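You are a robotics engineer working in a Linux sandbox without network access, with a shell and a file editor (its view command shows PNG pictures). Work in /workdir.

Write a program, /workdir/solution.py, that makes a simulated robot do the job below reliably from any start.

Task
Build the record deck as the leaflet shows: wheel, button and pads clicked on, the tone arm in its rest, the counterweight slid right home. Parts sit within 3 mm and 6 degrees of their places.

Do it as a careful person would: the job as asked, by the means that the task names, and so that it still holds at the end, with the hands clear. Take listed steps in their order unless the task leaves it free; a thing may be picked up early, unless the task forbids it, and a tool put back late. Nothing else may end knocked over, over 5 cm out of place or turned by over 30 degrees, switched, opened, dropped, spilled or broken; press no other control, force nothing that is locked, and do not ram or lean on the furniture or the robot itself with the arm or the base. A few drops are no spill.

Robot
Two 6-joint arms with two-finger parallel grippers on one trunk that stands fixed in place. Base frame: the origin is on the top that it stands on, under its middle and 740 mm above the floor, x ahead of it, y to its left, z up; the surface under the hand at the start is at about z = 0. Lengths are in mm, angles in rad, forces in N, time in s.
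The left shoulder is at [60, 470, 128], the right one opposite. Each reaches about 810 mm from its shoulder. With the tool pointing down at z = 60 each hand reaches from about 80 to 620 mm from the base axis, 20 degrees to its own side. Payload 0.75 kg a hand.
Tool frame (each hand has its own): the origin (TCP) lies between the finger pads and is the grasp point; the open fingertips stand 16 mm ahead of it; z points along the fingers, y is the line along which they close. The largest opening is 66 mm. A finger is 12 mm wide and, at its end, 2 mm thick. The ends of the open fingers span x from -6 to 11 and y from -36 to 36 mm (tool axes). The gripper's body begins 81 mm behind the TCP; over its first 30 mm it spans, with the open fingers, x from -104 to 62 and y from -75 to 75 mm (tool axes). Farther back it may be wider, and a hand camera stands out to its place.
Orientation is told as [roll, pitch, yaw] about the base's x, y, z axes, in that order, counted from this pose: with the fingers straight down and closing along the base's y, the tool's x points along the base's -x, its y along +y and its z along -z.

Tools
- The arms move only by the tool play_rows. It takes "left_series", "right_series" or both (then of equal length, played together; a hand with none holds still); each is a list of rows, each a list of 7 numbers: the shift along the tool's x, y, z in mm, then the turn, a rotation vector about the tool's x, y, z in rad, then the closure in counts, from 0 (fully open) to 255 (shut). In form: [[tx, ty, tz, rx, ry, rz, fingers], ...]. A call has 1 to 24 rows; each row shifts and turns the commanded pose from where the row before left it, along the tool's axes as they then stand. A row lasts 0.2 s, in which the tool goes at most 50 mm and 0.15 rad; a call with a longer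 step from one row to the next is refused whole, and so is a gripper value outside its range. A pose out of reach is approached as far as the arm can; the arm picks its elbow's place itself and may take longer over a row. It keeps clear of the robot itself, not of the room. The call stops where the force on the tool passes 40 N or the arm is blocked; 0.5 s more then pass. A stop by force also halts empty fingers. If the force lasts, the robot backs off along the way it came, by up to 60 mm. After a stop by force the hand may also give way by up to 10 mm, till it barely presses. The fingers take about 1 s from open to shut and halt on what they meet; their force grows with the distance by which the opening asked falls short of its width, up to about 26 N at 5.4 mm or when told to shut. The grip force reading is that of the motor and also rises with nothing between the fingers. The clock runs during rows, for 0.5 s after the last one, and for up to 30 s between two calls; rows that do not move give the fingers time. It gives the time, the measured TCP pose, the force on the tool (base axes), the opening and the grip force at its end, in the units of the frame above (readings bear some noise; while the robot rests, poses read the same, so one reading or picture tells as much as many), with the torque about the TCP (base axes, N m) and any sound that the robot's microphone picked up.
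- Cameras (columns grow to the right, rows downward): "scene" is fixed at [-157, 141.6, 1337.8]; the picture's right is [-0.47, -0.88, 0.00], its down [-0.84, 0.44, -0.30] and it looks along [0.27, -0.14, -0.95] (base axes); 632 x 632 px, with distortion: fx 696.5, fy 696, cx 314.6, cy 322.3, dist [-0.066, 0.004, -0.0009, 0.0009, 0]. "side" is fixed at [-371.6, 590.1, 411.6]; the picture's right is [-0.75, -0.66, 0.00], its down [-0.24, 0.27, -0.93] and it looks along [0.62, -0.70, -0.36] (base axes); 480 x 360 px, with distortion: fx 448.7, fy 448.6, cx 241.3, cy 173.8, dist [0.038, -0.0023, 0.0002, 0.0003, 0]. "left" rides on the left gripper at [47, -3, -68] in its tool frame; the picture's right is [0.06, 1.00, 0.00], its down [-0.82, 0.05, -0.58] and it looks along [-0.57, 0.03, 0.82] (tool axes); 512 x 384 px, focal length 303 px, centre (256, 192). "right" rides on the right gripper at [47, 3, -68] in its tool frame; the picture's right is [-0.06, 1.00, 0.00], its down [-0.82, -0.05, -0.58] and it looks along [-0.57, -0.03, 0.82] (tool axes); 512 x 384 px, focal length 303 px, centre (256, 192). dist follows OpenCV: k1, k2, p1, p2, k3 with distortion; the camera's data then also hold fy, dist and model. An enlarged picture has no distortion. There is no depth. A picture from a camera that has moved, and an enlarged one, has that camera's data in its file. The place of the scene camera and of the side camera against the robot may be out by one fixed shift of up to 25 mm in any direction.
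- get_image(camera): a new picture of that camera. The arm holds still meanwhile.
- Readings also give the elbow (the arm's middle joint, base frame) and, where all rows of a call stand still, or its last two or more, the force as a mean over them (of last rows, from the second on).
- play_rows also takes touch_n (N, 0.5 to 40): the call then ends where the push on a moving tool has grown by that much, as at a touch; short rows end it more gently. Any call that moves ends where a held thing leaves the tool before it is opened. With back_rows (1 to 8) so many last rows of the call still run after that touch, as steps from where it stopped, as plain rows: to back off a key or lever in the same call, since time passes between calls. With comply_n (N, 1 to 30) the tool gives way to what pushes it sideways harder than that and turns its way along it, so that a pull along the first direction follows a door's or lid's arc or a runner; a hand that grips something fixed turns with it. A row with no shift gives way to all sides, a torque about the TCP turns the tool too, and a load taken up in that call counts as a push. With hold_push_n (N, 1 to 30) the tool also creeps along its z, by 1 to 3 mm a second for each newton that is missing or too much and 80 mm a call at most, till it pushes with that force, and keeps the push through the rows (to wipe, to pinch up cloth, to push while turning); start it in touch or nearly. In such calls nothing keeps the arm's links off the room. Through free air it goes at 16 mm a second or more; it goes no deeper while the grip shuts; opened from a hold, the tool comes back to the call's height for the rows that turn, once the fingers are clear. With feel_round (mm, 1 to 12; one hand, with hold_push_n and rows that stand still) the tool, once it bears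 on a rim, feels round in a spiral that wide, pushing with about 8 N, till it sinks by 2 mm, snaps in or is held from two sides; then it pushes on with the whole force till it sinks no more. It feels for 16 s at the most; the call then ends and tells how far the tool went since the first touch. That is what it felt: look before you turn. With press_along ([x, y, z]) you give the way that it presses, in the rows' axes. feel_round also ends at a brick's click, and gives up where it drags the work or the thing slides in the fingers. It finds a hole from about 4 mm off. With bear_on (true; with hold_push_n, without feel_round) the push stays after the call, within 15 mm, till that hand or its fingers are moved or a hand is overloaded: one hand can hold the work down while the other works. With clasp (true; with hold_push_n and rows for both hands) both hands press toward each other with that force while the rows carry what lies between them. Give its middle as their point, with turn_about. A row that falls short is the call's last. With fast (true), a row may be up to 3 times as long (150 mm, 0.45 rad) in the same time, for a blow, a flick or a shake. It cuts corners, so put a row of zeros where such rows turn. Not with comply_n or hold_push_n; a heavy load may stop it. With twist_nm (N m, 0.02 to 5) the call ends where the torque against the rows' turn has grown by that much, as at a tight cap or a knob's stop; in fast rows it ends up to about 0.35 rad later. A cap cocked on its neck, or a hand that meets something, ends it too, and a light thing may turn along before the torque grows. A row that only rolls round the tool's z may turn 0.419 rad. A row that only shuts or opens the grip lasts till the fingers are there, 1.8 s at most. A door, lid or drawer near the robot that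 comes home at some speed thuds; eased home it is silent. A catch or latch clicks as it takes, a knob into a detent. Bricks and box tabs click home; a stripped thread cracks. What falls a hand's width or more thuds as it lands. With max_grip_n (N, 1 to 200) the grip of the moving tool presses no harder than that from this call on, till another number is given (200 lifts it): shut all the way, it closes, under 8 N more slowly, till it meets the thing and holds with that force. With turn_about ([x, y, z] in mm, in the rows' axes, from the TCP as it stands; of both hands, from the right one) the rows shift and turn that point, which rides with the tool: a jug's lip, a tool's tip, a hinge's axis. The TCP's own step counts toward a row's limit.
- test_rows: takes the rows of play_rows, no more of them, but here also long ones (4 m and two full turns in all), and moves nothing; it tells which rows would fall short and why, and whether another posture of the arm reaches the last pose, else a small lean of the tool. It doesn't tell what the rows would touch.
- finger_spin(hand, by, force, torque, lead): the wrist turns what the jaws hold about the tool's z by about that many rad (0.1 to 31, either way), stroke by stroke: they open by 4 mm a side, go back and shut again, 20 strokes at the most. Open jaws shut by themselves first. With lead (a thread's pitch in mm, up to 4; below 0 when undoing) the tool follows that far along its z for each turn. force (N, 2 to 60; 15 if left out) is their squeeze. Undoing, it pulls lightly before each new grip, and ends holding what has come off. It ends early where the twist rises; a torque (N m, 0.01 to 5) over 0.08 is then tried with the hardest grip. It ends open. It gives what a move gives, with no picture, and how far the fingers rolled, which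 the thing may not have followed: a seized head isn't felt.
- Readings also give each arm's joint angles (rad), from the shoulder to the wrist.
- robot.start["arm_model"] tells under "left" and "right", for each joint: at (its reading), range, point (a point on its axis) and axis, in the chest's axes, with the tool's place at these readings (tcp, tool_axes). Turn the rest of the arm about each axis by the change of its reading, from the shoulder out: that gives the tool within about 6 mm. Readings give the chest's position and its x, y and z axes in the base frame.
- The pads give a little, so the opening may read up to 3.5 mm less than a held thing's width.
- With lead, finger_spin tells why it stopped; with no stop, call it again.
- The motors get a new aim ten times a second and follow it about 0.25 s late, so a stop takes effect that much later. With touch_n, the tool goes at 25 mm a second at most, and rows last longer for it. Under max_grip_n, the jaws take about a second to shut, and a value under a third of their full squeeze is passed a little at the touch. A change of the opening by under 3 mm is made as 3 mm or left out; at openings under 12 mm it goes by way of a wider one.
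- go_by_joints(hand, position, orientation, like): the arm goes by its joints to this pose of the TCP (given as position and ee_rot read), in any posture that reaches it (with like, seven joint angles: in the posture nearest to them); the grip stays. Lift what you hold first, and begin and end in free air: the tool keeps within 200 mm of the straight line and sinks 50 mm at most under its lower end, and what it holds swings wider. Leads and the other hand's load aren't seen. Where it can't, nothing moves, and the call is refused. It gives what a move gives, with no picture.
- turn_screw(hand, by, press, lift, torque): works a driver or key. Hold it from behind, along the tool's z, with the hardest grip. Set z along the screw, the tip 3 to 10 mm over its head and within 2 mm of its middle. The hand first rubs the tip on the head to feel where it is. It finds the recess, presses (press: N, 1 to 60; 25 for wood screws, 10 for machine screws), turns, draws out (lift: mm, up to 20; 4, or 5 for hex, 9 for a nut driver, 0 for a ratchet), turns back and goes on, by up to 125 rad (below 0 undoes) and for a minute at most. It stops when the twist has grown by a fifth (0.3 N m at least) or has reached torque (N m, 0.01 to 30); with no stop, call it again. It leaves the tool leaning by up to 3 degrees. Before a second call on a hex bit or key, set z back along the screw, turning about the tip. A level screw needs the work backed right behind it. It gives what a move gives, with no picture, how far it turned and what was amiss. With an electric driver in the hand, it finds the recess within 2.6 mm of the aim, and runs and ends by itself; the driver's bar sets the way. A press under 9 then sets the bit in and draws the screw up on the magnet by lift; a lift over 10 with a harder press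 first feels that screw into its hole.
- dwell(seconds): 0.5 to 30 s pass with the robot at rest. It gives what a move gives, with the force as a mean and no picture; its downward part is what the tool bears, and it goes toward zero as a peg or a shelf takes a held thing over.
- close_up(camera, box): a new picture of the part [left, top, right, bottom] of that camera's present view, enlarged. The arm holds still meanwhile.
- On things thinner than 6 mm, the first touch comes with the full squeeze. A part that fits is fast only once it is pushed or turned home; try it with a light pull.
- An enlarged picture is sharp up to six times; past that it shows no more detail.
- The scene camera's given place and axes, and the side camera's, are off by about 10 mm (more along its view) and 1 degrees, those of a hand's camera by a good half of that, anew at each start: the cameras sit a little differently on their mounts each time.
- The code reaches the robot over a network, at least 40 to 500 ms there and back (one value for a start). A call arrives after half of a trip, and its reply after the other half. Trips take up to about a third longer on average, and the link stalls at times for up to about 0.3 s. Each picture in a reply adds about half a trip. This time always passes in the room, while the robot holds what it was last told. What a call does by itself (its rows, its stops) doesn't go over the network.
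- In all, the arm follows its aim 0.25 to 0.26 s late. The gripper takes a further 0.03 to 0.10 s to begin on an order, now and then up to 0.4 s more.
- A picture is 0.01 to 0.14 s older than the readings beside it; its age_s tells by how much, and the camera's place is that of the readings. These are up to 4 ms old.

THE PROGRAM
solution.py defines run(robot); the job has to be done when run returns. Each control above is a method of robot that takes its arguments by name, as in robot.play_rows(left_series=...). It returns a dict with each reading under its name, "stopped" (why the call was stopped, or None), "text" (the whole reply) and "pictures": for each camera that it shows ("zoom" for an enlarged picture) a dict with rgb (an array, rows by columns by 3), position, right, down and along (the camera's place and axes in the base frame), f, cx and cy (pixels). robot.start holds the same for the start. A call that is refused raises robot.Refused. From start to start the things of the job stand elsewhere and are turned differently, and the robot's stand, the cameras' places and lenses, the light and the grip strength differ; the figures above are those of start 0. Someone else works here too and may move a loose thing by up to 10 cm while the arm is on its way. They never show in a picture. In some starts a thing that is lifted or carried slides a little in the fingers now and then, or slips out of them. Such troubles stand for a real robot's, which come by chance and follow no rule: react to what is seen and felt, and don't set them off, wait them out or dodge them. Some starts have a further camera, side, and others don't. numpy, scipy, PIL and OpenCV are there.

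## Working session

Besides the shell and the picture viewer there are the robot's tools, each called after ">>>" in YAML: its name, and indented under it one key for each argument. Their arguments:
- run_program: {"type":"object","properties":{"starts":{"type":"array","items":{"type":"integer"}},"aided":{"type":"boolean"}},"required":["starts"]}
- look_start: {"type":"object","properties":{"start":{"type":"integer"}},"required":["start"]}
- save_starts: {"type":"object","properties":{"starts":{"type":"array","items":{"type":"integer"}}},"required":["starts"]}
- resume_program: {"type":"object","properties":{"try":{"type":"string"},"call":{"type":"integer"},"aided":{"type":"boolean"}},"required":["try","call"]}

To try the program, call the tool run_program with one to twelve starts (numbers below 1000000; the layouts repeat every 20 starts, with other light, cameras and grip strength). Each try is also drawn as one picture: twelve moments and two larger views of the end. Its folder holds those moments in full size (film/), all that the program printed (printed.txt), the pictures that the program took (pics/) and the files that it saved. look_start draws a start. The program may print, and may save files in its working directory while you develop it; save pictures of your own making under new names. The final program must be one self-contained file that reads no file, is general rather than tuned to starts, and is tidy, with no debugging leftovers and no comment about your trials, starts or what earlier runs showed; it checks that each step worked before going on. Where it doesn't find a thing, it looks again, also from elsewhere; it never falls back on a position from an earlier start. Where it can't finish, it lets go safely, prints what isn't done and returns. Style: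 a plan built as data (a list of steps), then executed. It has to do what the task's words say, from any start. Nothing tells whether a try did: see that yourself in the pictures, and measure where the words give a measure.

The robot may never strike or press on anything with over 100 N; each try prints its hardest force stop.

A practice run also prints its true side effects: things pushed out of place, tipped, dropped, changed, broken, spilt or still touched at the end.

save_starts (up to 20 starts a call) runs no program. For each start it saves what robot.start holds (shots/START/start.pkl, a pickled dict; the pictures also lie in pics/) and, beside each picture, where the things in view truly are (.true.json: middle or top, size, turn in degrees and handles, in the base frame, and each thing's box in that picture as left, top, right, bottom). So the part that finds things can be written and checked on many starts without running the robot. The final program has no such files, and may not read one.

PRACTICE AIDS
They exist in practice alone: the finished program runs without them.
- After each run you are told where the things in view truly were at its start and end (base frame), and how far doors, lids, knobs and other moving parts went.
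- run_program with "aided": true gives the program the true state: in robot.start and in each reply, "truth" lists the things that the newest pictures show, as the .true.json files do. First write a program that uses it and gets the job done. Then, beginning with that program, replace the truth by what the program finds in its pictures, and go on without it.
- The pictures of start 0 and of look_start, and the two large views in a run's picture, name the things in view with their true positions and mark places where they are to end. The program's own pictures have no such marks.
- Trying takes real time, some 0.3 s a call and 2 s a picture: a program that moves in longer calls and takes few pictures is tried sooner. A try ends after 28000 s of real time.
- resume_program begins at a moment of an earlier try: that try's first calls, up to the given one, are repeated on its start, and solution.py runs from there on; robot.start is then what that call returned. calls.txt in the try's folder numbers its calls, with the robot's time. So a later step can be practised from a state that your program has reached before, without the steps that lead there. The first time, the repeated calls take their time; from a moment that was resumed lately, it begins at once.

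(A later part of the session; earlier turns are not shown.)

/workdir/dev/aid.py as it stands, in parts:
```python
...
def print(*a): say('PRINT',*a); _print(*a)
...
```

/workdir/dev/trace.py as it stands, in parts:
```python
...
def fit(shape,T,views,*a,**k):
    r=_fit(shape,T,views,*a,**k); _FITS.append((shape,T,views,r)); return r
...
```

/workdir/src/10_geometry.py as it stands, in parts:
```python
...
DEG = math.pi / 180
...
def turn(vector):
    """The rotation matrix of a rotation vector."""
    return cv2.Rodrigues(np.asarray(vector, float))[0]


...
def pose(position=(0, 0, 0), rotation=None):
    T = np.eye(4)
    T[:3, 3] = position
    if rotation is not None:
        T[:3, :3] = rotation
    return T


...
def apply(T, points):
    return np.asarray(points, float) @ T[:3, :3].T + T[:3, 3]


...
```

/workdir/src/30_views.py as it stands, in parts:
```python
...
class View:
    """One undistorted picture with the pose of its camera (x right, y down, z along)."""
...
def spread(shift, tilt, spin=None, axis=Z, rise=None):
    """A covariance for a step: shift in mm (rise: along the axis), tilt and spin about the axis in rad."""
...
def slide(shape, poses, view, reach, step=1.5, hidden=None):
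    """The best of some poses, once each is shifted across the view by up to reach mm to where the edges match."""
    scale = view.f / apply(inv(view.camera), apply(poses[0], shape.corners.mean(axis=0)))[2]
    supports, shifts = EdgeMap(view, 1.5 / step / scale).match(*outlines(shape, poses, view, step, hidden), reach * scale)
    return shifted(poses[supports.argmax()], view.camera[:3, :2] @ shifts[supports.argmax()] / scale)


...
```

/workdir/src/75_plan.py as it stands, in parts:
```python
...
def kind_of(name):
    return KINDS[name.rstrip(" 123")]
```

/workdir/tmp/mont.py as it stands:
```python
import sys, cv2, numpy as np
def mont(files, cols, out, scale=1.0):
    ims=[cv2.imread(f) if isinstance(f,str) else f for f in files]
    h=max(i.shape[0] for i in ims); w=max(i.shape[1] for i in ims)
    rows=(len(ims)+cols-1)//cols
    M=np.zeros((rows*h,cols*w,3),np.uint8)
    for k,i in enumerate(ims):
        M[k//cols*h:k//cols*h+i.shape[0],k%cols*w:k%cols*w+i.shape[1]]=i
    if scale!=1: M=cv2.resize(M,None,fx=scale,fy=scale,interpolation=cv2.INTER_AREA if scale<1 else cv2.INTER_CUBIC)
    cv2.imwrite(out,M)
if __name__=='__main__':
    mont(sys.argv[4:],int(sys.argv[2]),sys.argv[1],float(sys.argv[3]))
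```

```bash
cd /workdir && cat src/20_shapes.py src/30_views.py
```

```text
# ---------------------------------------------------------------- solids and their outlines

class Lathe:
    """A turned solid about its z axis: an outer profile of (radius, z), and rims of its bore."""

    def __init__(self, profile, rims=(), bore=0.0, place=None, paint=None):
        self.profile = np.array(profile, float)
        self.rims = np.unique(np.array(list(profile) + list(rims), float), axis=0)
        self.bore = bore
        self.place = np.eye(4) if place is None else place
        self.back = np.linalg.inv(self.place)
        self.paint = paint

    def depth(self, points):
        """How far points lie inside (below zero: outside)."""
        p = apply(self.back, points)
        r, z = np.hypot(p[..., 0], p[..., 1]), p[..., 2]
        radii, heights = self.profile.T
        radial = np.interp(z, heights + 1e-6 * np.arange(len(heights)), radii) - r
        if self.bore:
            radial = np.minimum(radial, r - self.bore)
        return np.minimum(radial, np.minimum(z - heights[0], heights[-1] - z))

    def outline(self, eye, step):
        points, tangents = [], []
        for r, z in self.rims:
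            n = max(12, int(2 * math.pi * r / step))
            a = (np.arange(n) + 0.5) * 2 * math.pi / n
            points.append(np.c_[r * np.cos(a), r * np.sin(a), np.full(n, z)])
            tangents.append(np.c_[-np.sin(a), np.cos(a), np.zeros(n)])
        e = apply(self.back, eye)
        for (r0, z0), (r1, z1) in zip(self.profile, self.profile[1:]):
            if z1 - z0 < 1.5 or abs(r1 - r0) > 1e-6 or math.hypot(e[0], e[1]) < 1.05 * r0:
                continue
            n = max(2, int((z1 - z0) / step))
            z = z0 + (np.arange(n) + 0.5) * (z1 - z0) / n
            for side in (-1, 1):
                a = math.atan2(e[1], e[0]) + side * math.acos(r0 / math.hypot(e[0], e[1]))
                points.append(np.c_[np.full(n, r0 * math.cos(a)), np.full(n, r0 * math.sin(a)), z])
                tangents.append(np.tile(Z, (n, 1)))
        return apply(self.place, np.vstack(points)), np.vstack(tangents) @ self.place[:3, :3].T

    def pieces(self):
        """The corners of convex pieces that make up the solid."""
        a = np.linspace(0, 2 * math.pi, 25)
        circle = np.c_[np.cos(a), np.sin(a), np.zeros(25)]
        for (r0, z0), (r1, z1) in zip(self.profile, self.profile[1:]):
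            rims = np.array([r * circle + z * Z for r, z in ((r0, z0), (r1, z1), (self.bore, z0), (self.bore, z1))])
            for sector in [rims[:, k:k + 2] for k in range(24)] if self.bore > 20 else [rims[:2]] if z1 > z0 else []:
                yield apply(self.place, sector.reshape(-1, 3))

    def skin(self, step):
        """Points all over the surface, with their normals."""
        points, normals = [], []
        closed = np.vstack([[self.bore, self.profile[0, 1]], self.profile, [self.bore, self.profile[-1, 1]]])
        for p, q in zip(closed, closed[1:]):
            if norm(q - p) < 1e-6:
                continue
            along = unit(q - p)
            m = max(1, round(norm(q - p) / step))
            for r, z in p + np.outer((np.arange(m) + 0.5) / m, q - p):
                a = np.linspace(0, 2 * math.pi, max(4, int(2 * math.pi * r / step)), endpoint=False)
                points.append(np.c_[r * np.cos(a), r * np.sin(a), np.full(len(a), z)])
                normals.append(np.c_[along[1] * np.cos(a), along[1] * np.sin(a), np.full(len(a), -along[0])])
        return apply(self.place, np.vstack(points)), np.vstack(normals) @ self.place[:3, :3].T


class Prism:
    """A convex solid with eight corners, ordered like those of a box (z slowest, y fastest)."""

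    FACES = ((0, 1, 3, 2), (4, 5, 7, 6), (0, 1, 5, 4), (2, 3, 7, 6), (0, 2, 6, 4), (1, 3, 7, 5))

    def __init__(self, corners, place=None, paint=None):
        self.corners = apply(np.eye(4) if place is None else place, corners)
        self.faces = self.corners[np.array(self.FACES)]
        normals = unit(np.cross(self.faces[:, 2] - self.faces[:, 0], self.faces[:, 3] - self.faces[:, 1]))
        outward = self.faces.mean(axis=1) - self.corners.mean(axis=0)
        self.normals = normals * np.sign((normals * outward).sum(axis=1))[:, None]
        self.levels = np.einsum("fi,fci->fc", self.normals, self.faces).max(axis=1)
        self.paint = paint

    def depth(self, points):
        return (self.levels[:, None] - self.normals @ points.reshape(-1, 3).T).min(axis=0).reshape(points.shape[:-1])

    def outline(self, eye, step):
        points, tangents = [], []
        for i, j in itertools.combinations(range(8), 2):
            if i ^ j in (1, 2, 4):
                edge = self.corners[j] - self.corners[i]
                n = max(2, min(60, int(norm(edge) / step)))
                points.append(self.corners[i] + np.outer((np.arange(n) + 0.5) / n, edge))
                tangents.append(np.tile(unit(edge), (n, 1)))
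        return np.vstack(points), np.vstack(tangents)

    def pieces(self):
        yield self.corners

    def skin(self, step):
        points, normals = [], []
        for (a, b, c, d), normal in zip(self.faces, self.normals):
            u, v = (np.linspace(0, 1, 2 + int(norm(e) / step))[:, None] for e in (b - a, d - a))
            near, far = a + u * (b - a), d + u * (c - d)
            points.append((near[:, None] + v * (far - near)[:, None]).reshape(-1, 3))
            normals.append(np.tile(normal, (len(points[-1]), 1)))
        return np.vstack(points), np.vstack(normals)


def block(low, high, **more):
    xs, ys, zs = zip(low, high)
    return Prism([(x, y, z) for z in zs for x in xs for y in ys], **more)


class Shape:
    """A rigid thing made of solids."""

    RAY = np.r_[0.4, 0.8, 1.4, 2.2, 3.2, np.arange(4.5, 30, 2), np.arange(31, 90, 4)]

    def __init__(self, *solids):
        self.solids = solids
        corners = [np.vstack([np.zeros((0, 3)), *solid.pieces()]) for solid in solids]
        self.corners = np.vstack(corners)
        self.boxes = [(solid, c.min(axis=0) - 0.1, c.max(axis=0) + 0.1) for solid, c in zip(solids, corners) if len(c)]

    def depth(self, points):
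        return np.max([s.depth(points) for s in self.solids], axis=0)

    def hides(self, points, eye, reach=1.0):
        """Which points the shape hides from the eye."""
        ways = np.minimum(reach * self.RAY, np.linalg.norm(eye - points, axis=1)[:, None])
        rays = points[:, None] + unit(eye - points)[:, None] * ways[..., None]
        hidden, (lows, highs) = np.zeros(len(points), bool), np.sort([rays[:, 0], rays[:, -1]], axis=0)
        for solid, low, high in self.boxes:
            near = ~hidden & ((lows < high) & (highs > low)).all(axis=1)
            if near.any():
                hidden[near] = (solid.depth(rays[near]) > 0.06).any(axis=1)
        return hidden

    def painted(self, eye, step):
        """Points of the painted faces that are seen from the eye, the area that each shows, and its paint."""
        skins = [(*solid.skin(step), solid.paint) for solid in self.solids if solid.paint is not None]
        points, normals = (np.vstack([skin[k] for skin in skins]) for k in (0, 1))
        paints = np.concatenate([np.full(len(skin[0]), skin[2]) for skin in skins])
        areas = step ** 2 * (unit(eye - points) * normals).sum(axis=1)
        seen = (areas > 0) & ~self.hides(points, eye)
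        return points[seen], areas[seen], paints[seen]

    def outline(self, eye, step):
        """Points and tangents of the edges that are seen from the eye."""
        parts = [s.outline(eye, step) for s in self.solids]
        points, tangents = (np.vstack(p) for p in zip(*parts))
        seen = ~self.hides(points, eye) & (self.depth(points) < 0.06)
        return points[seen], tangents[seen]
# ---------------------------------------------------------------- pictures and edge fitting

class View:
    """One undistorted picture with the pose of its camera (x right, y down, z along)."""

    def __init__(self, picture, camera=None):
        self.rgb = np.asarray(picture["rgb"])
        self.f, self.centre = float(picture["f"]), np.array([picture["cx"], picture["cy"]]) - 0.5
        axes = Rotation.from_matrix(np.c_[picture["right"], picture["down"], picture["along"]]).as_matrix()
        self.told = pose(picture["position"], axes)
        self.camera = self.told if camera is None else camera
        self.size = np.array(self.rgb.shape[1::-1])
        self.covered = np.zeros(self.rgb.shape[:2], np.uint8)

    @property
    def eye(self):
        return self.camera[:3, 3]

    def pixels(self, points):
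        p = apply(inv(self.camera), points)
        return self.centre + self.f * p[..., :2] / np.maximum(p[..., 2:], 1.0)

    def on_level(self, pixels, z):
        """Where the rays through some pixels meet the level z."""
        flat = (np.asarray(pixels, float) - self.centre) / self.f
        rays = np.concatenate([flat, np.ones_like(flat[..., :1])], axis=-1) @ self.camera[:3, :3].T
        return self.eye + rays * (z - self.eye[2]) / rays[..., 2:]

    def shows(self, pixels, margin=2):
        inside = ((pixels > margin) & (pixels < self.size - 1 - margin)).all(axis=-1)
        at = np.clip(np.round(pixels), 0, self.size - 1).astype(int)
        return inside & (self.covered[at[..., 1], at[..., 0]] == 0)

    def filled_by(self, shape, T, margin=0):
        """The pixels that a shape fills, with a margin round them."""
        filled = np.zeros_like(self.covered)
        for solid in shape.solids:
            for corners in solid.pieces():
                hull = cv2.convexHull(np.round(np.clip(self.pixels(apply(T, corners)), -9999, 9999)).astype(np.int32))
                cv2.fillConvexPoly(filled, hull, 1)
                cv2.polylines(filled, [hull], True, 1, max(1, round(2 * margin)))
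        return filled > 0

    def cover(self, shape, T):
        self.covered |= self.filled_by(shape, T, self.f / 100)

    def box_round(self, pixels):
        """A box for an enlarged picture that holds these pixels."""
        low, high = np.clip(pixels.min(axis=0), 0, self.size), np.clip(pixels.max(axis=0), 0, self.size)
        size = self.size * np.clip(((high - low) / self.size).max(), 1 / 6, 1)
        corner = np.clip((low + high - size) / 2, 0, self.size - size)
        return [int(round(v)) for v in (*corner, *(corner + size))]

    @functools.lru_cache(14)
    def blurred(self, blur):
        return cv2.GaussianBlur(np.float32(self.rgb), (0, 0), blur)

    def colours(self, pixels, blur=0.8):
        grid = np.asarray(pixels, np.float32).reshape(len(pixels), -1, 2)
        found = cv2.remap(self.blurred(blur), grid, None, cv2.INTER_LINEAR, borderMode=cv2.BORDER_REPLICATE)
        return found.reshape(*np.shape(pixels)[:-1], 3)

    def trace(self, points, tangents):
        """Pixels and unit normals of edge points, and which of them the picture shows."""
        pixels = self.pixels(points)
        along = self.pixels(points + 0.05 * tangents) - pixels
        length = np.linalg.norm(along, axis=1) * np.linalg.norm(points - self.eye, axis=1) / (0.05 * self.f)
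        keep = self.shows(pixels) & (length > 0.2)
        return pixels, unit(along)[:, ::-1] * (1, -1), keep

    def slopes(self, pixels, normals, reach):
        """Offsets along each normal, and the edge strength (0 to 1) at each of them."""
        pitch = max(0.5, reach / 16)
        blur = 0.8 if pitch < 1 else 1.5 if pitch < 2 else 3.0
        offsets = np.arange(-round(reach / pitch) - 2, round(reach / pitch) + 3) * pitch
        line = pixels[:, None] + offsets[:, None] * normals[:, None]
        side = normals[:, None, ::-1] * (2 * blur, -2 * blur)
        colour = sum(self.colours(line + k * side, blur) for k in (-1, 0, 1)) / 3
        slope = np.linalg.norm(colour[:, 2:] - colour[:, :-2], axis=2) * blur / (2 * pitch)
        slope *= self.shows(line[:, 1:-1], 1)
        return offsets[1:-1], slope


def edge_peaks(view, pixels, normals, reach):
    """The places (sub-pixel) and strengths of the edges that cross each normal."""
    offsets, slope = view.slopes(pixels, normals, reach)
    left, mid, right = slope[:, :-2], slope[:, 1:-1], slope[:, 2:]
    peak = (mid >= left) & (mid > right) & (left > 0) & (right > 0)
    shift = 0.5 * (left - right) / np.minimum(left - 2 * mid + right, -1e-6)
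    places = offsets[1:-1] + np.where(peak, shift, 0) * (offsets[1] - offsets[0])
    strength = np.maximum(mid - 1.0, 0)
    return places, np.where(peak, strength / (strength + 6.0), 0)


def edge_rows(view, points, normals, about):
    """How the pixels of points move along their normals under a step about a point."""
    p = apply(inv(view.camera), points)
    pull = np.c_[normals, -(normals * p[:, :2]).sum(axis=1) / p[:, 2]] * view.f / p[:, 2:]
    pull = pull @ view.camera[:3, :3].T
    return np.c_[pull, np.cross(points - about, pull)]


def seen_edges(shape, T, view, step, hidden=None):
    points, tangents = shape.outline(apply(inv(T), view.eye), step)
    points, tangents = apply(T, points), tangents @ T[:3, :3].T
    pixels, normals, keep = view.trace(points, tangents)
    if hidden is not None and keep.any():
        keep[keep] = ~hidden(points[keep], view.eye)
    return points[keep], tangents[keep], pixels[keep], normals[keep]


Fit = collections.namedtuple("Fit", "T support evidence information")


def fit(shape, T, views, slack, reach, step=1.0, hidden=None, about=None):
    """Moves a shape from pose T onto the edges in some views.

    slack is the 6 x 6 covariance of the step (shift, turn about the point `about`), and
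    reach is how far off, in mm, the edges may lie at first. Gives the pose, the edges' mean support
    (0 to 1), the length of those that are seen less of those that are missed, and the information
    matrix that they gave. Edges that lie in the dark aren't missed.
    """
    start, stiffness = T, np.linalg.inv(slack)
    centre = apply(inv(T), T[:3, 3] if about is None else about)
    finest = min((norm(T[:3, 3] - v.eye) / v.f for v in views), default=1.0)
    rounds = max(2, int(math.log(max(reach / (2.5 * finest), 1)) / math.log(1.7)) + 3)
    for level in range(rounds):
        about, measured, light = apply(T, centre), [], []
        for view in views:
            points, _, pixels, normals = seen_edges(shape, T, view, step, hidden)
            if len(points) < 6:
                continue
            width = max(2.5, reach / 1.7 ** level * view.f / np.median(np.linalg.norm(points - view.eye, axis=1)))
            measured.append((edge_rows(view, points, normals, about), width,
                             *edge_peaks(view, pixels, normals, 1.5 * width)))
            light.append(view.colours(pixels, 3.0).max(axis=1))
        if not measured:
            return Fit(start, 0.0, 0.0, np.zeros((6, 6)))
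        drift = np.r_[about - apply(start, centre), turn_of(T[:3, :3] @ start[:3, :3].T)]
        move = np.zeros(6)
        for spread in (0.6, 0.5, 0.4, 0.33):
            information, gain, scores = np.zeros((6, 6)), np.zeros(6), []
            for rows, width, places, strength in measured:
                sigma = spread * width
                weight = strength * np.exp(-0.5 * ((places - (rows @ move)[:, None]) / sigma) ** 2)
                scores.append(weight.max(axis=1))
                total = weight.sum(axis=1)
                target = (weight * places).sum(axis=1) / (total + 1e-9)
                trust = scores[-1] / (scores[-1] + 0.25) / (4 * sigma ** 2)
                information += rows.T @ (rows * trust[:, None])
                gain += rows.T @ (trust * target)
            move = np.linalg.solve(information + stiffness, gain - stiffness @ drift)
        T, scores = nudged(T, move, about), np.concatenate(scores)
    lit = np.maximum(np.clip((np.concatenate(light) - 15) / 30, 0.05, 1), scores)
    return Fit(T, float(scores.sum() / lit.sum()), step * float((scores - 0.25 * lit).sum()), information)


def spread(shift, tilt, spin=None, axis=Z, rise=None):
    """A covariance for a step: shift in mm (rise: along the axis), tilt and spin about the axis in rad."""
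    along = np.outer(axis, axis)
    across = np.eye(3) - along
    C = np.zeros((6, 6))
    C[:3, :3] = shift ** 2 * across + (shift if rise is None else rise) ** 2 * along
    C[3:, 3:] = tilt ** 2 * across + (tilt if spin is None else spin) ** 2 * along
    return C


class EdgeMap:
    """Edge strength by direction, in a shrunk picture; maps of some paints may follow as further layers."""

    BINS, UNSEEN = 12, 0.2

    def __init__(self, view, shrink, paints=()):
        self.view, self.shrink = view, min(1.0, shrink)
        size = np.round(view.size * self.shrink).astype(int)
        self.factor = size / view.size
        small = cv2.GaussianBlur(cv2.resize(np.float32(view.rgb), size, interpolation=cv2.INTER_AREA), (0, 0), 0.7)
        gx, gy = (cv2.Scharr(small, cv2.CV_32F, *d) / 32 for d in ((1, 0), (0, 1)))
        xx, yy, xy = (gx * gx).sum(axis=2), (gy * gy).sum(axis=2), (gx * gy).sum(axis=2)
        slope, direction = np.sqrt(xx + yy), 0.5 * np.arctan2(2 * xy, xx - yy)
        slope = np.maximum(slope - np.maximum(1.0, 0.6 * cv2.blur(slope, (7, 7))), 0)
        covered = cv2.resize(view.covered.astype(np.float32), size, interpolation=cv2.INTER_AREA) > 0.3
        self.strength = np.where(covered, 0, slope / (slope + 3.0))
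        maps = []
        for k in range(self.BINS):
            fitting = (self.strength * np.cos(direction - k * math.pi / self.BINS) ** 8).astype(np.float32)
            maps.append(cv2.GaussianBlur(cv2.dilate(fitting, np.ones((2, 2))), (0, 0), 0.7))
        maps += [cv2.resize(paint, size, interpolation=cv2.INTER_AREA) * ~covered for paint in paints]
        self.maps, self.windows = np.round(255 * np.maximum(maps, self.UNSEEN * covered)).astype(np.uint8), {}

    def match(self, points, tangents, reach, paints=-1):
        """For each of some outlines: its best support, and the shift within reach (pixels) that gives it.

        Points for which a paint's number is given lie on a face, not on an edge.
        """
        r = max(1, int(reach * self.shrink))
        if r not in self.windows:
            padded = np.pad(self.maps, ((0, 0), (2 * r, 2 * r), (2 * r, 2 * r)), constant_values=255 * self.UNSEEN)
            self.windows[r] = np.lib.stride_tricks.sliding_window_view(padded, (2 * r + 1, 2 * r + 1), axis=(1, 2))
        pixels, normals, _ = self.view.trace(points.reshape(-1, 3), tangents.reshape(-1, 3))
        bins = np.round(np.arctan2(normals[:, 1], normals[:, 0]) / math.pi * self.BINS).astype(int) % self.BINS
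        bins = np.where(np.ravel(paints) < 0, bins, self.BINS + np.ravel(paints))
        last = np.array(self.windows[r].shape[2:0:-1]) - 1
        x, y = np.clip(np.round((pixels + 0.5) * self.factor) + r, 0, last).astype(int).T
        kind = np.min_scalar_type(255 * points.shape[1])
        total = np.array([self.windows[r][tuple(places)].sum(axis=0, dtype=kind).ravel()
                          for places in np.reshape([bins, y, x], (3, *points.shape[:2])).swapaxes(0, 1)])
        y, x = np.divmod(total.argmax(axis=1), 2 * r + 1)
        return total.max(axis=1) / (255 * points.shape[1]), np.c_[x - r, y - r] / self.factor


def outlines(shape, poses, view, step, hidden=None):
    """The points and the tangents of a shape's seen edges at some poses, equally many for each."""
    edges = [seen_edges(shape, T, view, step, hidden)[:2] for T in poses]
    count = max(6, max(len(points) for points, _ in edges))
    return np.stack([np.array(edge)[:, np.arange(count) * len(edge[0]) // count] if len(edge[0])
                     else np.broadcast_to(view.eye, (2, count, 3)) for edge in edges], axis=1)


def slide(shape, poses, view, reach, step=1.5, hidden=None):
    """The best of some poses, once each is shifted across the view by up to reach mm to where the edges match."""
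    scale = view.f / apply(inv(view.camera), apply(poses[0], shape.corners.mean(axis=0)))[2]
    supports, shifts = EdgeMap(view, 1.5 / step / scale).match(*outlines(shape, poses, view, step, hidden), reach * scale)
    return shifted(poses[supports.argmax()], view.camera[:3, :2] @ shifts[supports.argmax()] / scale)


def level_with(other, T, view):
    """Pose T, shifted along the line of sight to the height of another."""
    return pose(view.on_level(view.pixels(T[:3, 3]), other[2, 3]), T[:3, :3])


def top_view(views, low, high, scale):
    """Pictures from one place, pieced together as if the camera had looked straight down on a part of the table."""
    eye, size = views[0].eye, np.round(np.subtract(high, low) * scale).astype(int)
    cy, cx = (high - eye[:2]) * scale
    top = View(dict(rgb=np.zeros((*size, 3), np.float32), f=scale * eye[2], cx=cx, cy=cy, position=eye, right=-Y, down=-X, along=-Z))
    points = top.on_level(np.dstack(np.meshgrid(*map(np.arange, top.size))), 0)
    total = np.zeros(size, np.float32)
    for view in views:
        pixels = view.pixels(points).astype(np.float32)
        inner = cv2.distanceTransform(np.pad(1 - view.covered[2:-2, 2:-2], 2), cv2.DIST_L1, 3)
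        weight = cv2.remap(inner, pixels, None, cv2.INTER_LINEAR)
        top.rgb += weight[..., None] * cv2.remap(np.float32(view.rgb), pixels, None, cv2.INTER_LINEAR)
        total += weight
    top.rgb = np.round(top.rgb / np.maximum(total, 1e-6)[..., None]).astype(np.uint8)
    top.covered = cv2.dilate((total < 1).astype(np.uint8), np.ones((7, 7)))
    return top
```

```bash
cd /workdir && cat src/65_calibration.py; cat dev/sv4.py dev/sv.py dev/plan1.py dev/svl.py; ls dev tmp | head -120 | tr '\n' ' '; free -m
```

```text
# ---------------------------------------------------------------- measuring the arms' flaws

# Each view: the point of the plinth that the left hand looks at (the right one: mirrored), yaw, lean and distance.
CALIBRATION_VIEWS = [((0, 30), 0, 0, 280), ((-10, 60), 50, -5, 250), ((0, 30), -50, 0, 260),
                     ((10, -30), 0, 25, 300), ((0, 90), 20, -15, 260), ((0, -40), -10, 5, 250)]


class Calibration:
    """Finds both arms' flaws and the plinth's place from pictures of the plinth and of the fingers."""

    def __init__(self, hands, plinth):
        self.hands, self.guess, self.plinth = hands, plinth, plinth
        self.views, self.sightings = [], {}

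    def note(self, hand, view, found, floor, of_fingers):
        """Keeps a fit to the plinth (or the fingers) in a view, with a floor for its covariance."""
        self.sightings.pop((view, of_fingers), None)
        if found.support > 0.25:
            covariance = np.linalg.inv(found.information + 1e-6 * np.eye(6)) + floor
            whitening = np.linalg.cholesky(np.linalg.inv(covariance)).T
            self.sightings[view, of_fingers] = (hand, inv(view.camera), found.T, whitening)

    def sight_fingers(self, hand):
        """Fits the fingers to what is dark in all of a hand's views."""
        views = [view for owner, view in self.views if owner is hand]
        light = np.max([view.rgb for view in views], axis=(0, 3)).astype(float)
        shadow = hand.outlook()
        shadow.covered[:] = 0
        shadow.rgb = np.dstack([200 * np.clip(light / np.median(light), 0.2, 0.8)] * 3)
        ends, along = finger_ends(hand.opening), shadow.camera[:3, 2]
        starts = [slide(ends, [pose(along * depth)], shadow, 14, 0.7) for depth in range(-21, 22, 3)]
        best = max((fit(ends, T, [shadow], spread(4, 0.015), 2.5, 0.5) for T in starts), key=lambda f: f.support)
        self.note(hand, shadow, best, spread(0.15, 1.0 * DEG), True)

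    def sight_plinth(self, hand, view, reach):
        along = hand.orient(view).camera[:3, 2]
        rolls = [nudged(self.plinth, np.r_[along * depth, along * angle * DEG], view.eye)
                 for angle in range(-8, 9, 2) for depth in (0, -15, 15)]
        starts = [slide(PLINTH, rolls, view, reach, 3)] + [self.plinth] * (reach < 30)
        rough = [fit(PLINTH, T, [view], spread(15, 0.06), 10, 2).T for T in starts]
        best = max((fit(PLINTH, T, [view], spread(15, 0.06), 1.5, 1) for T in rough), key=lambda f: f.evidence)
        self.note(hand, view, best, spread(0.15, 0.04 * DEG), False)

    def unpack(self, x):
        flaws = dict(zip(self.hands, x[3:].reshape(len(self.hands), -1) * FLAW_SPREAD))
        return flaws, nudged(self.guess, np.r_[30 * x[:2], 0, 0, 0, 2 * DEG * x[2]])

    def misfits(self, x):
        flaws, plinth = self.unpack(x)
        found = []
        for (view, of_fingers), (hand, to_camera, T, whitening) in self.sightings.items():
            seen = inv(hand.mount(flaws[hand]))
            if not of_fingers:
                seen = seen @ inv(hand.tool_at(view.q, flaws[hand])) @ plinth
            found.append(whitening @ difference(inv(to_camera) @ seen, T))
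        return np.reshape(found, (-1, 6))

    def solve(self):
        """Gives the misfit of each sighting."""
        x = np.zeros(3 + len(self.hands) * len(FLAW_SPREAD))
        for tolerance in (1e6, 3000, 300, 100, 30, 12):
            misfits = self.misfits(x)
            trust = np.repeat(1 / (1 + (misfits ** 2).sum(axis=1) / tolerance), 6)
            J = np.array([(self.misfits(x + 1e-4 * e) - misfits).ravel() / 1e-4 for e in np.eye(len(x))]).T
            x -= np.linalg.solve(J.T @ (J * trust[:, None]) + np.eye(len(x)), J.T @ (trust * misfits.ravel()) + x)
        flaws, self.plinth = self.unpack(x)
        for hand in self.hands:
            hand.flaws = flaws[hand]
        return np.linalg.norm(self.misfits(x), axis=1)

    def work_out(self):
        """Fits all views, roughly first and then from what that gave; gives the hands that need more views."""
        for hand in self.hands:
            self.sight_fingers(hand)
        for reach in (70, 25, 10):
            self.solve()
            for hand, view in self.views:
                self.sight_plinth(hand, view, reach)
        good = collections.Counter((self.sightings[key][0], key[1]) for key, misfit in zip(self.sightings, self.solve()) if misfit < 4)
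        return [hand for hand in self.hands if good[hand, False] < 5 or good[hand, True] < 1]
__name__='x'; exec(open('/workdir/dev/svl.py').read())
import resource
_ar=Search.at_rest
def ar(s,kind,f): T=_ar(s,kind,f); TR.append((NM[kind],f,T is not f.T)); return T
Search.at_rest=ar; NM={v:k for k,v in KINDS.items()}
for path in sys.argv[1:]:
    shop,D=loadsv(path); B=shop.bench; TR=[]; t0=time.time()
    parts=[B.get(s.part) or Thing(s.part,kind_of(s.part).shape,None) for s in PLAN]; known=B.others(*parts,B.get('unseen')); views=D['views'][:11]
    miss=place_parts(parts,known,views); t1=time.time()-t0
    th=true_things(load_truth(int(path.split('start')[1])%20)); W=B['plinth'].T@inv(th['plinth'].T)
    err={p.name:min(norm(apply(p.T,kind_of(p.name).middle)-apply(W@t.T,kind_of(p.name).middle)) for n,t in th.items() if n[:5]==p.name[:5] or n[:3]==p.name[:3]=='pad') for p in parts if p not in miss}
    print(path[5:],'miss',[p.name for p in miss],'%.0fs'%t1,'err',{k:round(e,1) for k,e in err.items() if e>2.5},'tilt',{p.name:round(angle_between(p.T[:3,2],Z)/DEG) for p in parts if p not in miss and p.T[2,2]<.999})
    print('   true ',' '.join('%s %.0f/%.0f/%.0f%s'%(k[:3],f.score,100*f.support,100*f.paint,'' if r else '!') for k,f,r in TR))
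    S=Search(known+[p for p in parts if p not in miss],views); _m=S.measured; out=[]
    for k,K in KINDS.items():
        if k in HOLDERS: continue
        L=[]; S.measured=lambda *a,**kw:(L.append(_m(*a,**kw)),L[-1])[1]; S.finds(K,8)
        L=[f for f in L if f.paint>.25]
        if L: f=max(L,key=lambda f:f.score); out.append('%s %.0f/%.0f/%.0f'%(k[:3],f.score,100*f.support,100*f.paint))
    print('   false',' '.join(out))
    pickle.dump({**D,'views':[],'after':{t.name:t.T for t in known+[p for p in parts if p not in miss]}},open('tmp/bench%s.pkl'%path.split('start')[1],'wb'))
print(resource.getrusage(resource.RUSAGE_SELF).ru_maxrss/1024,'MB')
# dev only: survey alone, dumps its views
def pack(v): return dict(rgb=cv2.imencode('.png',np.clip(v.rgb,0,255).astype(np.uint8))[1],covered=np.packbits(v.covered),f=v.f,centre=v.centre,camera=v.camera)
def experiment(robot):
    shop=Shop(robot); S=Survey(shop); S.overview(); say('overview',robot.n,time.process_time()); shop.calibrate(); say('cal',robot.n,time.process_time()); del _FITS[:]
    before={k:t.T for k,t in shop.bench.items()}
    try: S.take_stock()
    except Setback as e: print('SETBACK',e)
    pickle.dump(dict(before=before,after={k:t.T for k,t in shop.bench.items()},views=[pack(v) for v in S.views],flaws=[h.flaws for h in shop.hands],mounts=[h.told_mount for h in shop.hands],start={k:v for k,v in robot.start.items() if k!='pictures'}),open('survey.pkl','wb'))
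    print('views',len(S.views),'calls',robot.n,'cpu %.0f'%time.process_time())
exec(open('/workdir/dev/lib.py').read()); exec(open('/workdir/dev/world.py').read())
class R: pass
for s in map(int,sys.argv[1:]):
    r=R(); r.start=pickle.load(open(f'shots/{s}/start.pkl','rb')); hands=[Hand(r,n) for n in('left','right')]
    th=true_things(load_truth(s)); out=[]; t0=time.time()
    for st in PLAN:
        t=th[st.part]; k=kind_of(st.part); seat=th[st.onto].T@st.seat; rel=Relief([x for x in th.values() if x is not t])
        tg=Station([seat@S for S in k.turns],rel,seat[:3,2],min(10,st.depth-6) if seat[2,2]>.9 else 0)
        for it in range(3):
            so=Station(k.aliases(t.T),rel); c=best_carry(hands,k,so,tg)
            d=best_detour(hands,k,so,tg,c.cost-2 if c else math.inf) if c is None or c.cost>10 else None
            c=d or c
            out.append(st.part[:4]+('*' if d else '')+(' NONE' if c is None else ' %s%.0f(%.0f,%.0f) l%.0f'%(c.hand.name[0],c.cost,c.take.cost,c.leave.cost,angle_between(c.grasp.tool[:3,2],-Z)/DEG)+(' s%d'%c.leave.short if c.leave.short else '')))
            if not d: break
            t.T=d.leave.part; out[-1]+=' at %s tilt %.0f'%(t.T[:3,3].round(),angle_between(t.T[:3,2],Z)/DEG)
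        t.T=seat
    print(s,'%.0fs'%(time.time()-t0),'|'.join(out),flush=True)
exec(open('/workdir/dev/lib.py').read()); exec(open('/workdir/dev/world.py').read())
def unpack(d):
    rgb=cv2.imdecode(d['rgb'],1); v=View(dict(rgb=rgb,f=d['f'],cx=d['centre'][0]+.5,cy=d['centre'][1]+.5,position=d['camera'][:3,3],right=d['camera'][:3,0],down=d['camera'][:3,1],along=d['camera'][:3,2]))
    v.covered=np.unpackbits(d['covered'])[:v.covered.size].reshape(v.covered.shape).copy(); return v
SHAPES={'plinth':PLINTH,'post':POST,'left base':ARM_BASE,'right base':ARM_BASE,'unseen':Shape(ANY_PART),**{k:v[0] for k,v in FURNITURE.items()},**{s.part:kind_of(s.part).shape for s in PLAN}}
class Stub:
    def __init__(s,start): s.start=start
def loadsv(path,when='after'):
    D=pickle.load(open(path+'/survey.pkl','rb')); st=dict(D['start']); st['pictures']=pickle.load(open('/workdir/shots/0/start.pkl','rb'))['pictures']
    shop=Shop(Stub(st)); D['views']=[unpack(v) for v in D['views']]
    for h,f,m in zip(shop.hands,D['flaws'],D['mounts']): h.flaws,h.told_mount=f,m
    for k,T in D[when].items(): shop.bench.add(k,SHAPES[k],T)
    return shop,D
def sheet(views,things,out,cols=4,side=384):
    ims=[]
    for v in views:
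        im=draw(v,[(t.shape,t.T) for t in things if t.name not in('unseen','post','left base','right base')],step=1.5); im[v.covered>0]//=3
        k=side/max(im.shape[:2]); im=cv2.resize(im,None,fx=k,fy=k,interpolation=cv2.INTER_AREA); o=np.zeros((side,side,3),np.uint8); o[:im.shape[0],:im.shape[1]]=im[:side,:side]; ims.append(o)
    ims+=[ims[0]*0]*(-len(ims)%cols); cv2.imwrite(out,np.vstack([np.hstack(ims[i:i+cols]) for i in range(0,len(ims),cols)]))
if __name__=='__main__':
    shop,D=loadsv(sys.argv[1]); sheet(D['views'],shop.bench.values(),'tmp/o.png')
    for v in D['views']: print(v.eye.round(),v.size)
dev: aid.py cal0.py cal2.py calib1.py calib3.py calib4.py calib5.py calls.py cfg.json data.py exp1.py exp10.py exp11.py exp2.py exp3.py exp4.py exp5.py exp6.py exp7.py exp8.py exp9.py exp_common.py finger1.py finger2.py fread.py fric1.py fric2.py kfit.py lib.py ov1.py parts1.py parts2.py parts3.py plan1.py plinth0.py plinth1.py srch1.py srch2.py strokes.py sv.py sv2.py sv3.py sv4.py svl.py t1.py t2.py tips.py trace.py world.py zero.py  tmp: a.txt a0.png a1.png a2.png a3.png a4.png a5.png a6.png a7.png b.txt base.py bench41.pkl bench43.pkl bench44.pkl bench45.pkl bench48.pkl bench51.pkl bench55.pkl bench59.pkl cal21.pkl cal23.pkl cal24.pkl cal25.pkl cal26.pkl cal28.pkl cal29.pkl cal31.pkl cal32.pkl cal35.pkl cal38.pkl cal39.pkl calib.pkl calib2.pkl calib3.pkl e.py ed.py fread.pkl m.png m1.png m2.png mo21.png mo23.png mo24.png mo25.png mo26.png mo28.png mo29.png mo31.png mo32.png mo35.png mo38.png mo39.png mont.py mv.py o.png o.txt o1.png p1.py p1.txt p2.py p2.txt paint.pkl step21.pkl step23.pkl step24.pkl step25.pkl step26.pkl                total        used        free      shared  buff/cache   available
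Mem:            3984         338        3512          13         360        3646
Swap:              0           0           0
```

```bash
cd /workdir && cat dev/lib.py | head -40; cat dev/world.py; ls runs/03[0-5]*/ | grep -c confirm.pkl; ls runs/*/*confirm.pkl | sed 's/.*v[0-9]*_//' | sort | uniq -c; cat dev/aid.py; cat L
```

```text
import glob, json, os, sys, pickle, time
import numpy as np, cv2
np.set_printoptions(precision=3,suppress=True,linewidth=170)
for _f in sorted(glob.glob('/workdir/src/*.py')):
    exec(compile(open(_f).read(),_f,'exec'))
sys.path.insert(0,'/workdir/tmp')
from mont import mont
def loadpic(path):
    path=path[:-4] if path.endswith('.png') else path
    d=json.load(open(path+'.json')); d={k:(np.array(v) if isinstance(v,list) else v) for k,v in d.items()}
    d['rgb']=cv2.imread(path+'.png')[:,:,::-1].copy(); return d
def draw(view,items,scale=1,step=0.5):
    im=np.clip(view.rgb[:,:,::-1],0,255).astype(np.uint8).copy()
    if scale!=1: im=cv2.resize(im,None,fx=scale,fy=scale,interpolation=cv2.INTER_CUBIC)
    for it in items:
        shape,T=it[:2]; col=it[2] if len(it)>2 else (255,0,255)
        px=seen_edges(shape,T,view,step)[2]
        for p in px:
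            x,y=np.round((p+.5)*scale-.5).astype(int); im[y,x]=col
    return im
def darkmask(view):
    g=cv2.GaussianBlur(view.rgb.max(2),(0,0),1.5)<45
    n,l,st,_=cv2.connectedComponentsWithStats(g.astype(np.uint8))
    m=np.isin(l,[i for i in range(1,n) if st[i,4]>4000]).astype(np.uint8)
    view.covered=cv2.dilate(m,np.ones((15,15),np.uint8))
def shape_fit(make,par,free,items,iters=6,step=0.7,width=3.0,slack=None,verbose=True,hidden=None):
    """items: list of [view(s),T]; jointly fits shape parameters and poses. make(par)->Shape"""
    par=dict(par); slack=spread(20,0.2) if slack is None else slack; st=np.linalg.inv(slack)
    T0=[i[1].copy() for i in items]
    for it in range(iters):
        H=np.eye(len(free))*1.0; g=np.zeros(len(free)); keepers=[]; res=[]
        for item,Ta in zip(items,T0):
            st=np.linalg.inv(item[2] if len(item)>2 else slack)
            views,T=item[:2]; views=views if isinstance(views,list) else [views]
            A=st.copy(); B=np.zeros((6,len(free))); a=-st@difference(T,Ta)
            for view in views:
                eye=apply(inv(T),view.eye); ex=getattr(view,'extra',{})
                sh=make({**par,**ex}); others=[make({**par,**ex,k:par[k]+0.02}) for k in free]
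                def raw(s):
                    ps=[x.outline(eye,step) for x in s.solids]; return [np.vstack(p) for p in zip(*ps)]
NAMES={'bearing':'bearing','spindle':'spindle','spoked':'platter','pillar':'pillar','arm rest':'rest','tone':'tone arm','weight':'weight','wheel':'wheel','button':'button','pad':'pad'}
def true_things(truth,W=np.eye(4)):
    th={}
    for t in truth:
        T=pose(t['centre'][:2]+[t['foot_top_z'][0]],turn(Z*(t['yaw']+90)*DEG))
        if 'plinth' in t['name']: th['plinth']=Thing('plinth',PLINTH,W@shifted(T,Z*38))
        elif 'leaflet' in t['name']: th['leaflet']=Thing('leaflet',Shape(*[block((-97+8*k,-212,0),(97,212,22.2*(k+1))) for k in range(12)]),W@T)
        elif 'board' in t['name']: k='left board' if t['centre'][1]>0 else 'right board'; th[k]=Thing(k,LEFT_BOARD if t['centre'][1]>0 else RIGHT_BOARD,W@T)
        for key,k in NAMES.items():
            if key in t['name']:
                sh=KINDS[k].shape
                if k=='tone arm': T=T@pose((54,0,3))
                elif k=='weight' or t['tilt']:
                    R=turn(Z*t['yaw']*DEG)@turn(-Y*t['tilt']*DEG)
                    if k=='weight': R=R@swing(Z,Y) if t['foot_top_z'][1]-t['foot_top_z'][0]>15 else np.eye(3)
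                    T=pose(t['centre'],R)@pose(-KINDS[k].middle)
                n=k
                if k=='pad': n='pad %d'%(1+sum(x.startswith('pad') for x in th))
                th[n]=Thing(n,sh,W@T)
    th['post']=Thing('post',Shape(turned((32,600))),pose())
    for n in SHOULDER: th[n+' base']=Thing(n+' base',Shape(turned((105,25),(78,175))),pose(SHOULDER[n]*(1,1,0)))
    return th
def load_truth(s):
    d={}
    for c in('left','right','side','scene'):
        p=f'/workdir/shots/{s}/pics/000_{c}.true.json'
        if os.path.exists(p):
            for t in json.load(open(p))['things']: d[(t['name'],*t['centre'])]=t
    return list(d.values())
123
     17 bearing_confirm.pkl
      5 button_confirm.pkl
     12 pad1_confirm.pkl
     12 pad2_confirm.pkl
     15 pad3_confirm.pkl
      8 pillar_confirm.pkl
      9 platter_confirm.pkl
      8 rest_confirm.pkl
     12 spindle_confirm.pkl
      7 tonearm_confirm.pkl
     12 weight_confirm.pkl
     12 wheel_confirm.pkl
def fixtures(P):
    return [Thing('post',Shape(turned((32,600))),pose()),Thing('leaflet',Shape(*[block((194+16*k,-270,0),(386,270,44*(k+1))) for k in range(6)]),shifted(P,-Z*38))]+[Thing(n+' base',Shape(turned((105,25),(78,175))),pose(SHOULDER[n]*(1,1,0))) for n in SHOULDER]
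def restore(robot,path):
    st=pickle.load(open(path,'rb')); robot.start=dict(robot.start); robot.start['pictures']=pickle.load(open('/workdir/shots/0/start.pkl','rb'))['pictures']
    shop=Shop(robot); shapes={k:t.shape for k,t in true_things(load_truth(0)).items()}
    for k,T in st['things'].items(): shop.bench.add(k,shapes[k],T)
    shop.bench.seated=st['seated']
    for h,d in zip(shop.hands,st['hands']): h.__dict__.update(d)
    CFG['base']=st['call']; return shop
def orient(shop,t):
    k=t.name
    if abs(t.T[2,2])<.999 and k!='weight':
        h=shop.face(t.corners.mean(0)); v=h.look(around(t.corners,12)); m=apply(t.T,kind_of(k).middle)
        fs=[]
        for a in(0,180,90,270):
          for dz in (-4,0,4):
            T=slide(t.shape,[nudged(t.T,np.r_[0,0,dz,0,0,a*DEG],m)],v,8,.7); fs.append(fit(t.shape,T,[v],spread(3,3*DEG,5*DEG,rise=3),3,.6,about=m))
        t.T,s,*_=max(fs,key=lambda f:f.evidence); say('lying',k,round(s,2),'low %.1f'%t.corners[:,2].min()); snap(v,[(t.shape,t.T)],'lying'); del _FITS[:]
def locate(shop,part):
    for h in shop.hands: shop.park(h)
    th=true_things(shop.robot.get_image(camera='scene')['truth'],shop.W); c=[t for k,t in th.items() if k.rstrip(' 123')==part.name.rstrip(' 123')]
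    c=[t for t in c if all(norm(t.corners.mean(0)-o.corners.mean(0))>8 for o in shop.bench.others(part))]
    if not c: raise Setback('not found')
    part.T=min(c,key=lambda t:norm(t.T[:3,3]-part.T[:3,3])).T; say('located',part.name,part.T[:3,3]); orient(shop,part)
Shop.locate=locate
_print=print
def print(*a): say('PRINT',*a); _print(*a)
def experiment(robot):
    shop=Shop(robot); tr=robot.start['truth']; p=[t for t in tr if 'plinth' in t['name']][0]['centre']; P=pose((p[0],p[1],38))
    for t in fixtures(P)+[Thing('all',Shape(block((-200,-480,0),(290,480,85))),shifted(P,-Z*38)),Thing('plinth',PLINTH,P)]: shop.bench[t.name]=t
    shop.calibrate(); del _FITS[:]; shop.W=shop.bench['plinth'].T@inv(P); del shop.bench['all']
    th=true_things(tr,shop.W); shop.bench.update(th)
    todo=[s for s in PLAN if s.part not in CFG.get('skip',())]
    for s in todo: orient(shop,th[s.part])
    for step in todo:
        if step.onto!='plinth' and step.onto not in shop.bench.seated: continue
        say('==',step.part,'clock',robot.clock)
        f=Fitter(shop,step)
        if not f.run(CFG.get('attempts',2)):
            try: f.is_on=False; f.recover(False)
            except Setback as e: say('recover failed',e)
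    for h in shop.hands: shop.park(h)
    print('seated',list(shop.bench.seated))
#!/bin/bash
# L [run-glob] [lines] : head of the newest log
d=${1:-$(ls -d /workdir/runs/* | tail -1)}; [ -d "$d" ] || d=$(ls -d /workdir/runs/$1* | tail -1)
echo $d; head -n ${2:-45} $d/log.txt | cut -c1-${3:-240}
```

```bash
cd /workdir && cat > dev/flip1.py <<'E'
exec(open('/workdir/dev/lib.py').read())
def loadv(p):
    tag,rgb,f,centre,camera,covered,Ts,tool=pickle.load(open(p,'rb'))
    v=View(dict(rgb=rgb,f=f,cx=centre[0]+.5,cy=centre[1]+.5,position=camera[:3,3],right=camera[:3,0],down=camera[:3,1],along=camera[:3,2])); v.covered=covered; v.tool=tool
    return v,Ts[0]
if __name__=='__main__':
  for k in ('button','pad1','pad2','spindle','bearing','wheel','pillar'):
    out=[]
    for p in sorted(glob.glob('runs/*/*%s_confirm.pkl'%k)):
        v,T=loadv(p); K=kind_of(k); m=apply(T,K.middle); up=abs(T[2,2])>.999
        slack=spread(3,(0.4 if up else 3)*DEG,1e-4 if up else 4*DEG,rise=1.2)
        r=[]
        for E in (T,T@pose(2*K.middle,turn(Y*math.pi))):
            r.append(max((fit(K.shape,S,[v],slack,3,.6,None,m) for S in (E,slide(K.shape,[E],v,10,.7))),key=lambda f:f.evidence))
        out.append('%.0f(%.0f)/%.0f'%(r[0].evidence,100*r[0].support,r[1].evidence))
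    print(k,' '.join(out))
E
python3 dev/flip1.py
```

```text
button 78(61)/49 89(65)/59 89(66)/54 95(68)/62 100(71)/63
pad1 71(66)/47 58(64)/38 94(77)/62 83(72)/58 83(71)/57 76(67)/49 91(76)/61 91(76)/62 73(67)/50 68(70)/39 91(76)/61 92(76)/62
pad2 67(69)/38 69(70)/41 90(75)/61 64(68)/41 76(67)/51 66(68)/39 62(66)/37 89(74)/60 87(73)/61 61(66)/35 90(75)/60 84(72)/59
spindle 48(69)/34 102(70)/51 84(66)/35 84(68)/29 101(70)/42 111(71)/52 87(70)/31 97(68)/45 91(65)/37 88(71)/35 100(69)/49 88(64)/42
bearing 77(72)/-36 75(71)/-34 76(71)/-37 76(71)/-37 84(81)/-34 56(59)/-41 96(74)/-43 79(72)/-36 98(75)/-36 83(70)/-44 91(70)/-19 77(71)/-37 96(75)/-43 82(70)/-41 78(72)/-39 96(75)/-43 83(71)/-41
wheel 55(71)/14 51(66)/12 54(68)/11 -48(4)/-53 98(84)/4 10(30)/-21 92(77)/5 53(69)/14 41(56)/59 84(80)/8 87(73)/3 91(76)/3
pillar 107(67)/-15 118(73)/-15 107(67)/-16 120(72)/-16 137(76)/-12 110(67)/-17 122(73)/-15 128(74)/-2
```

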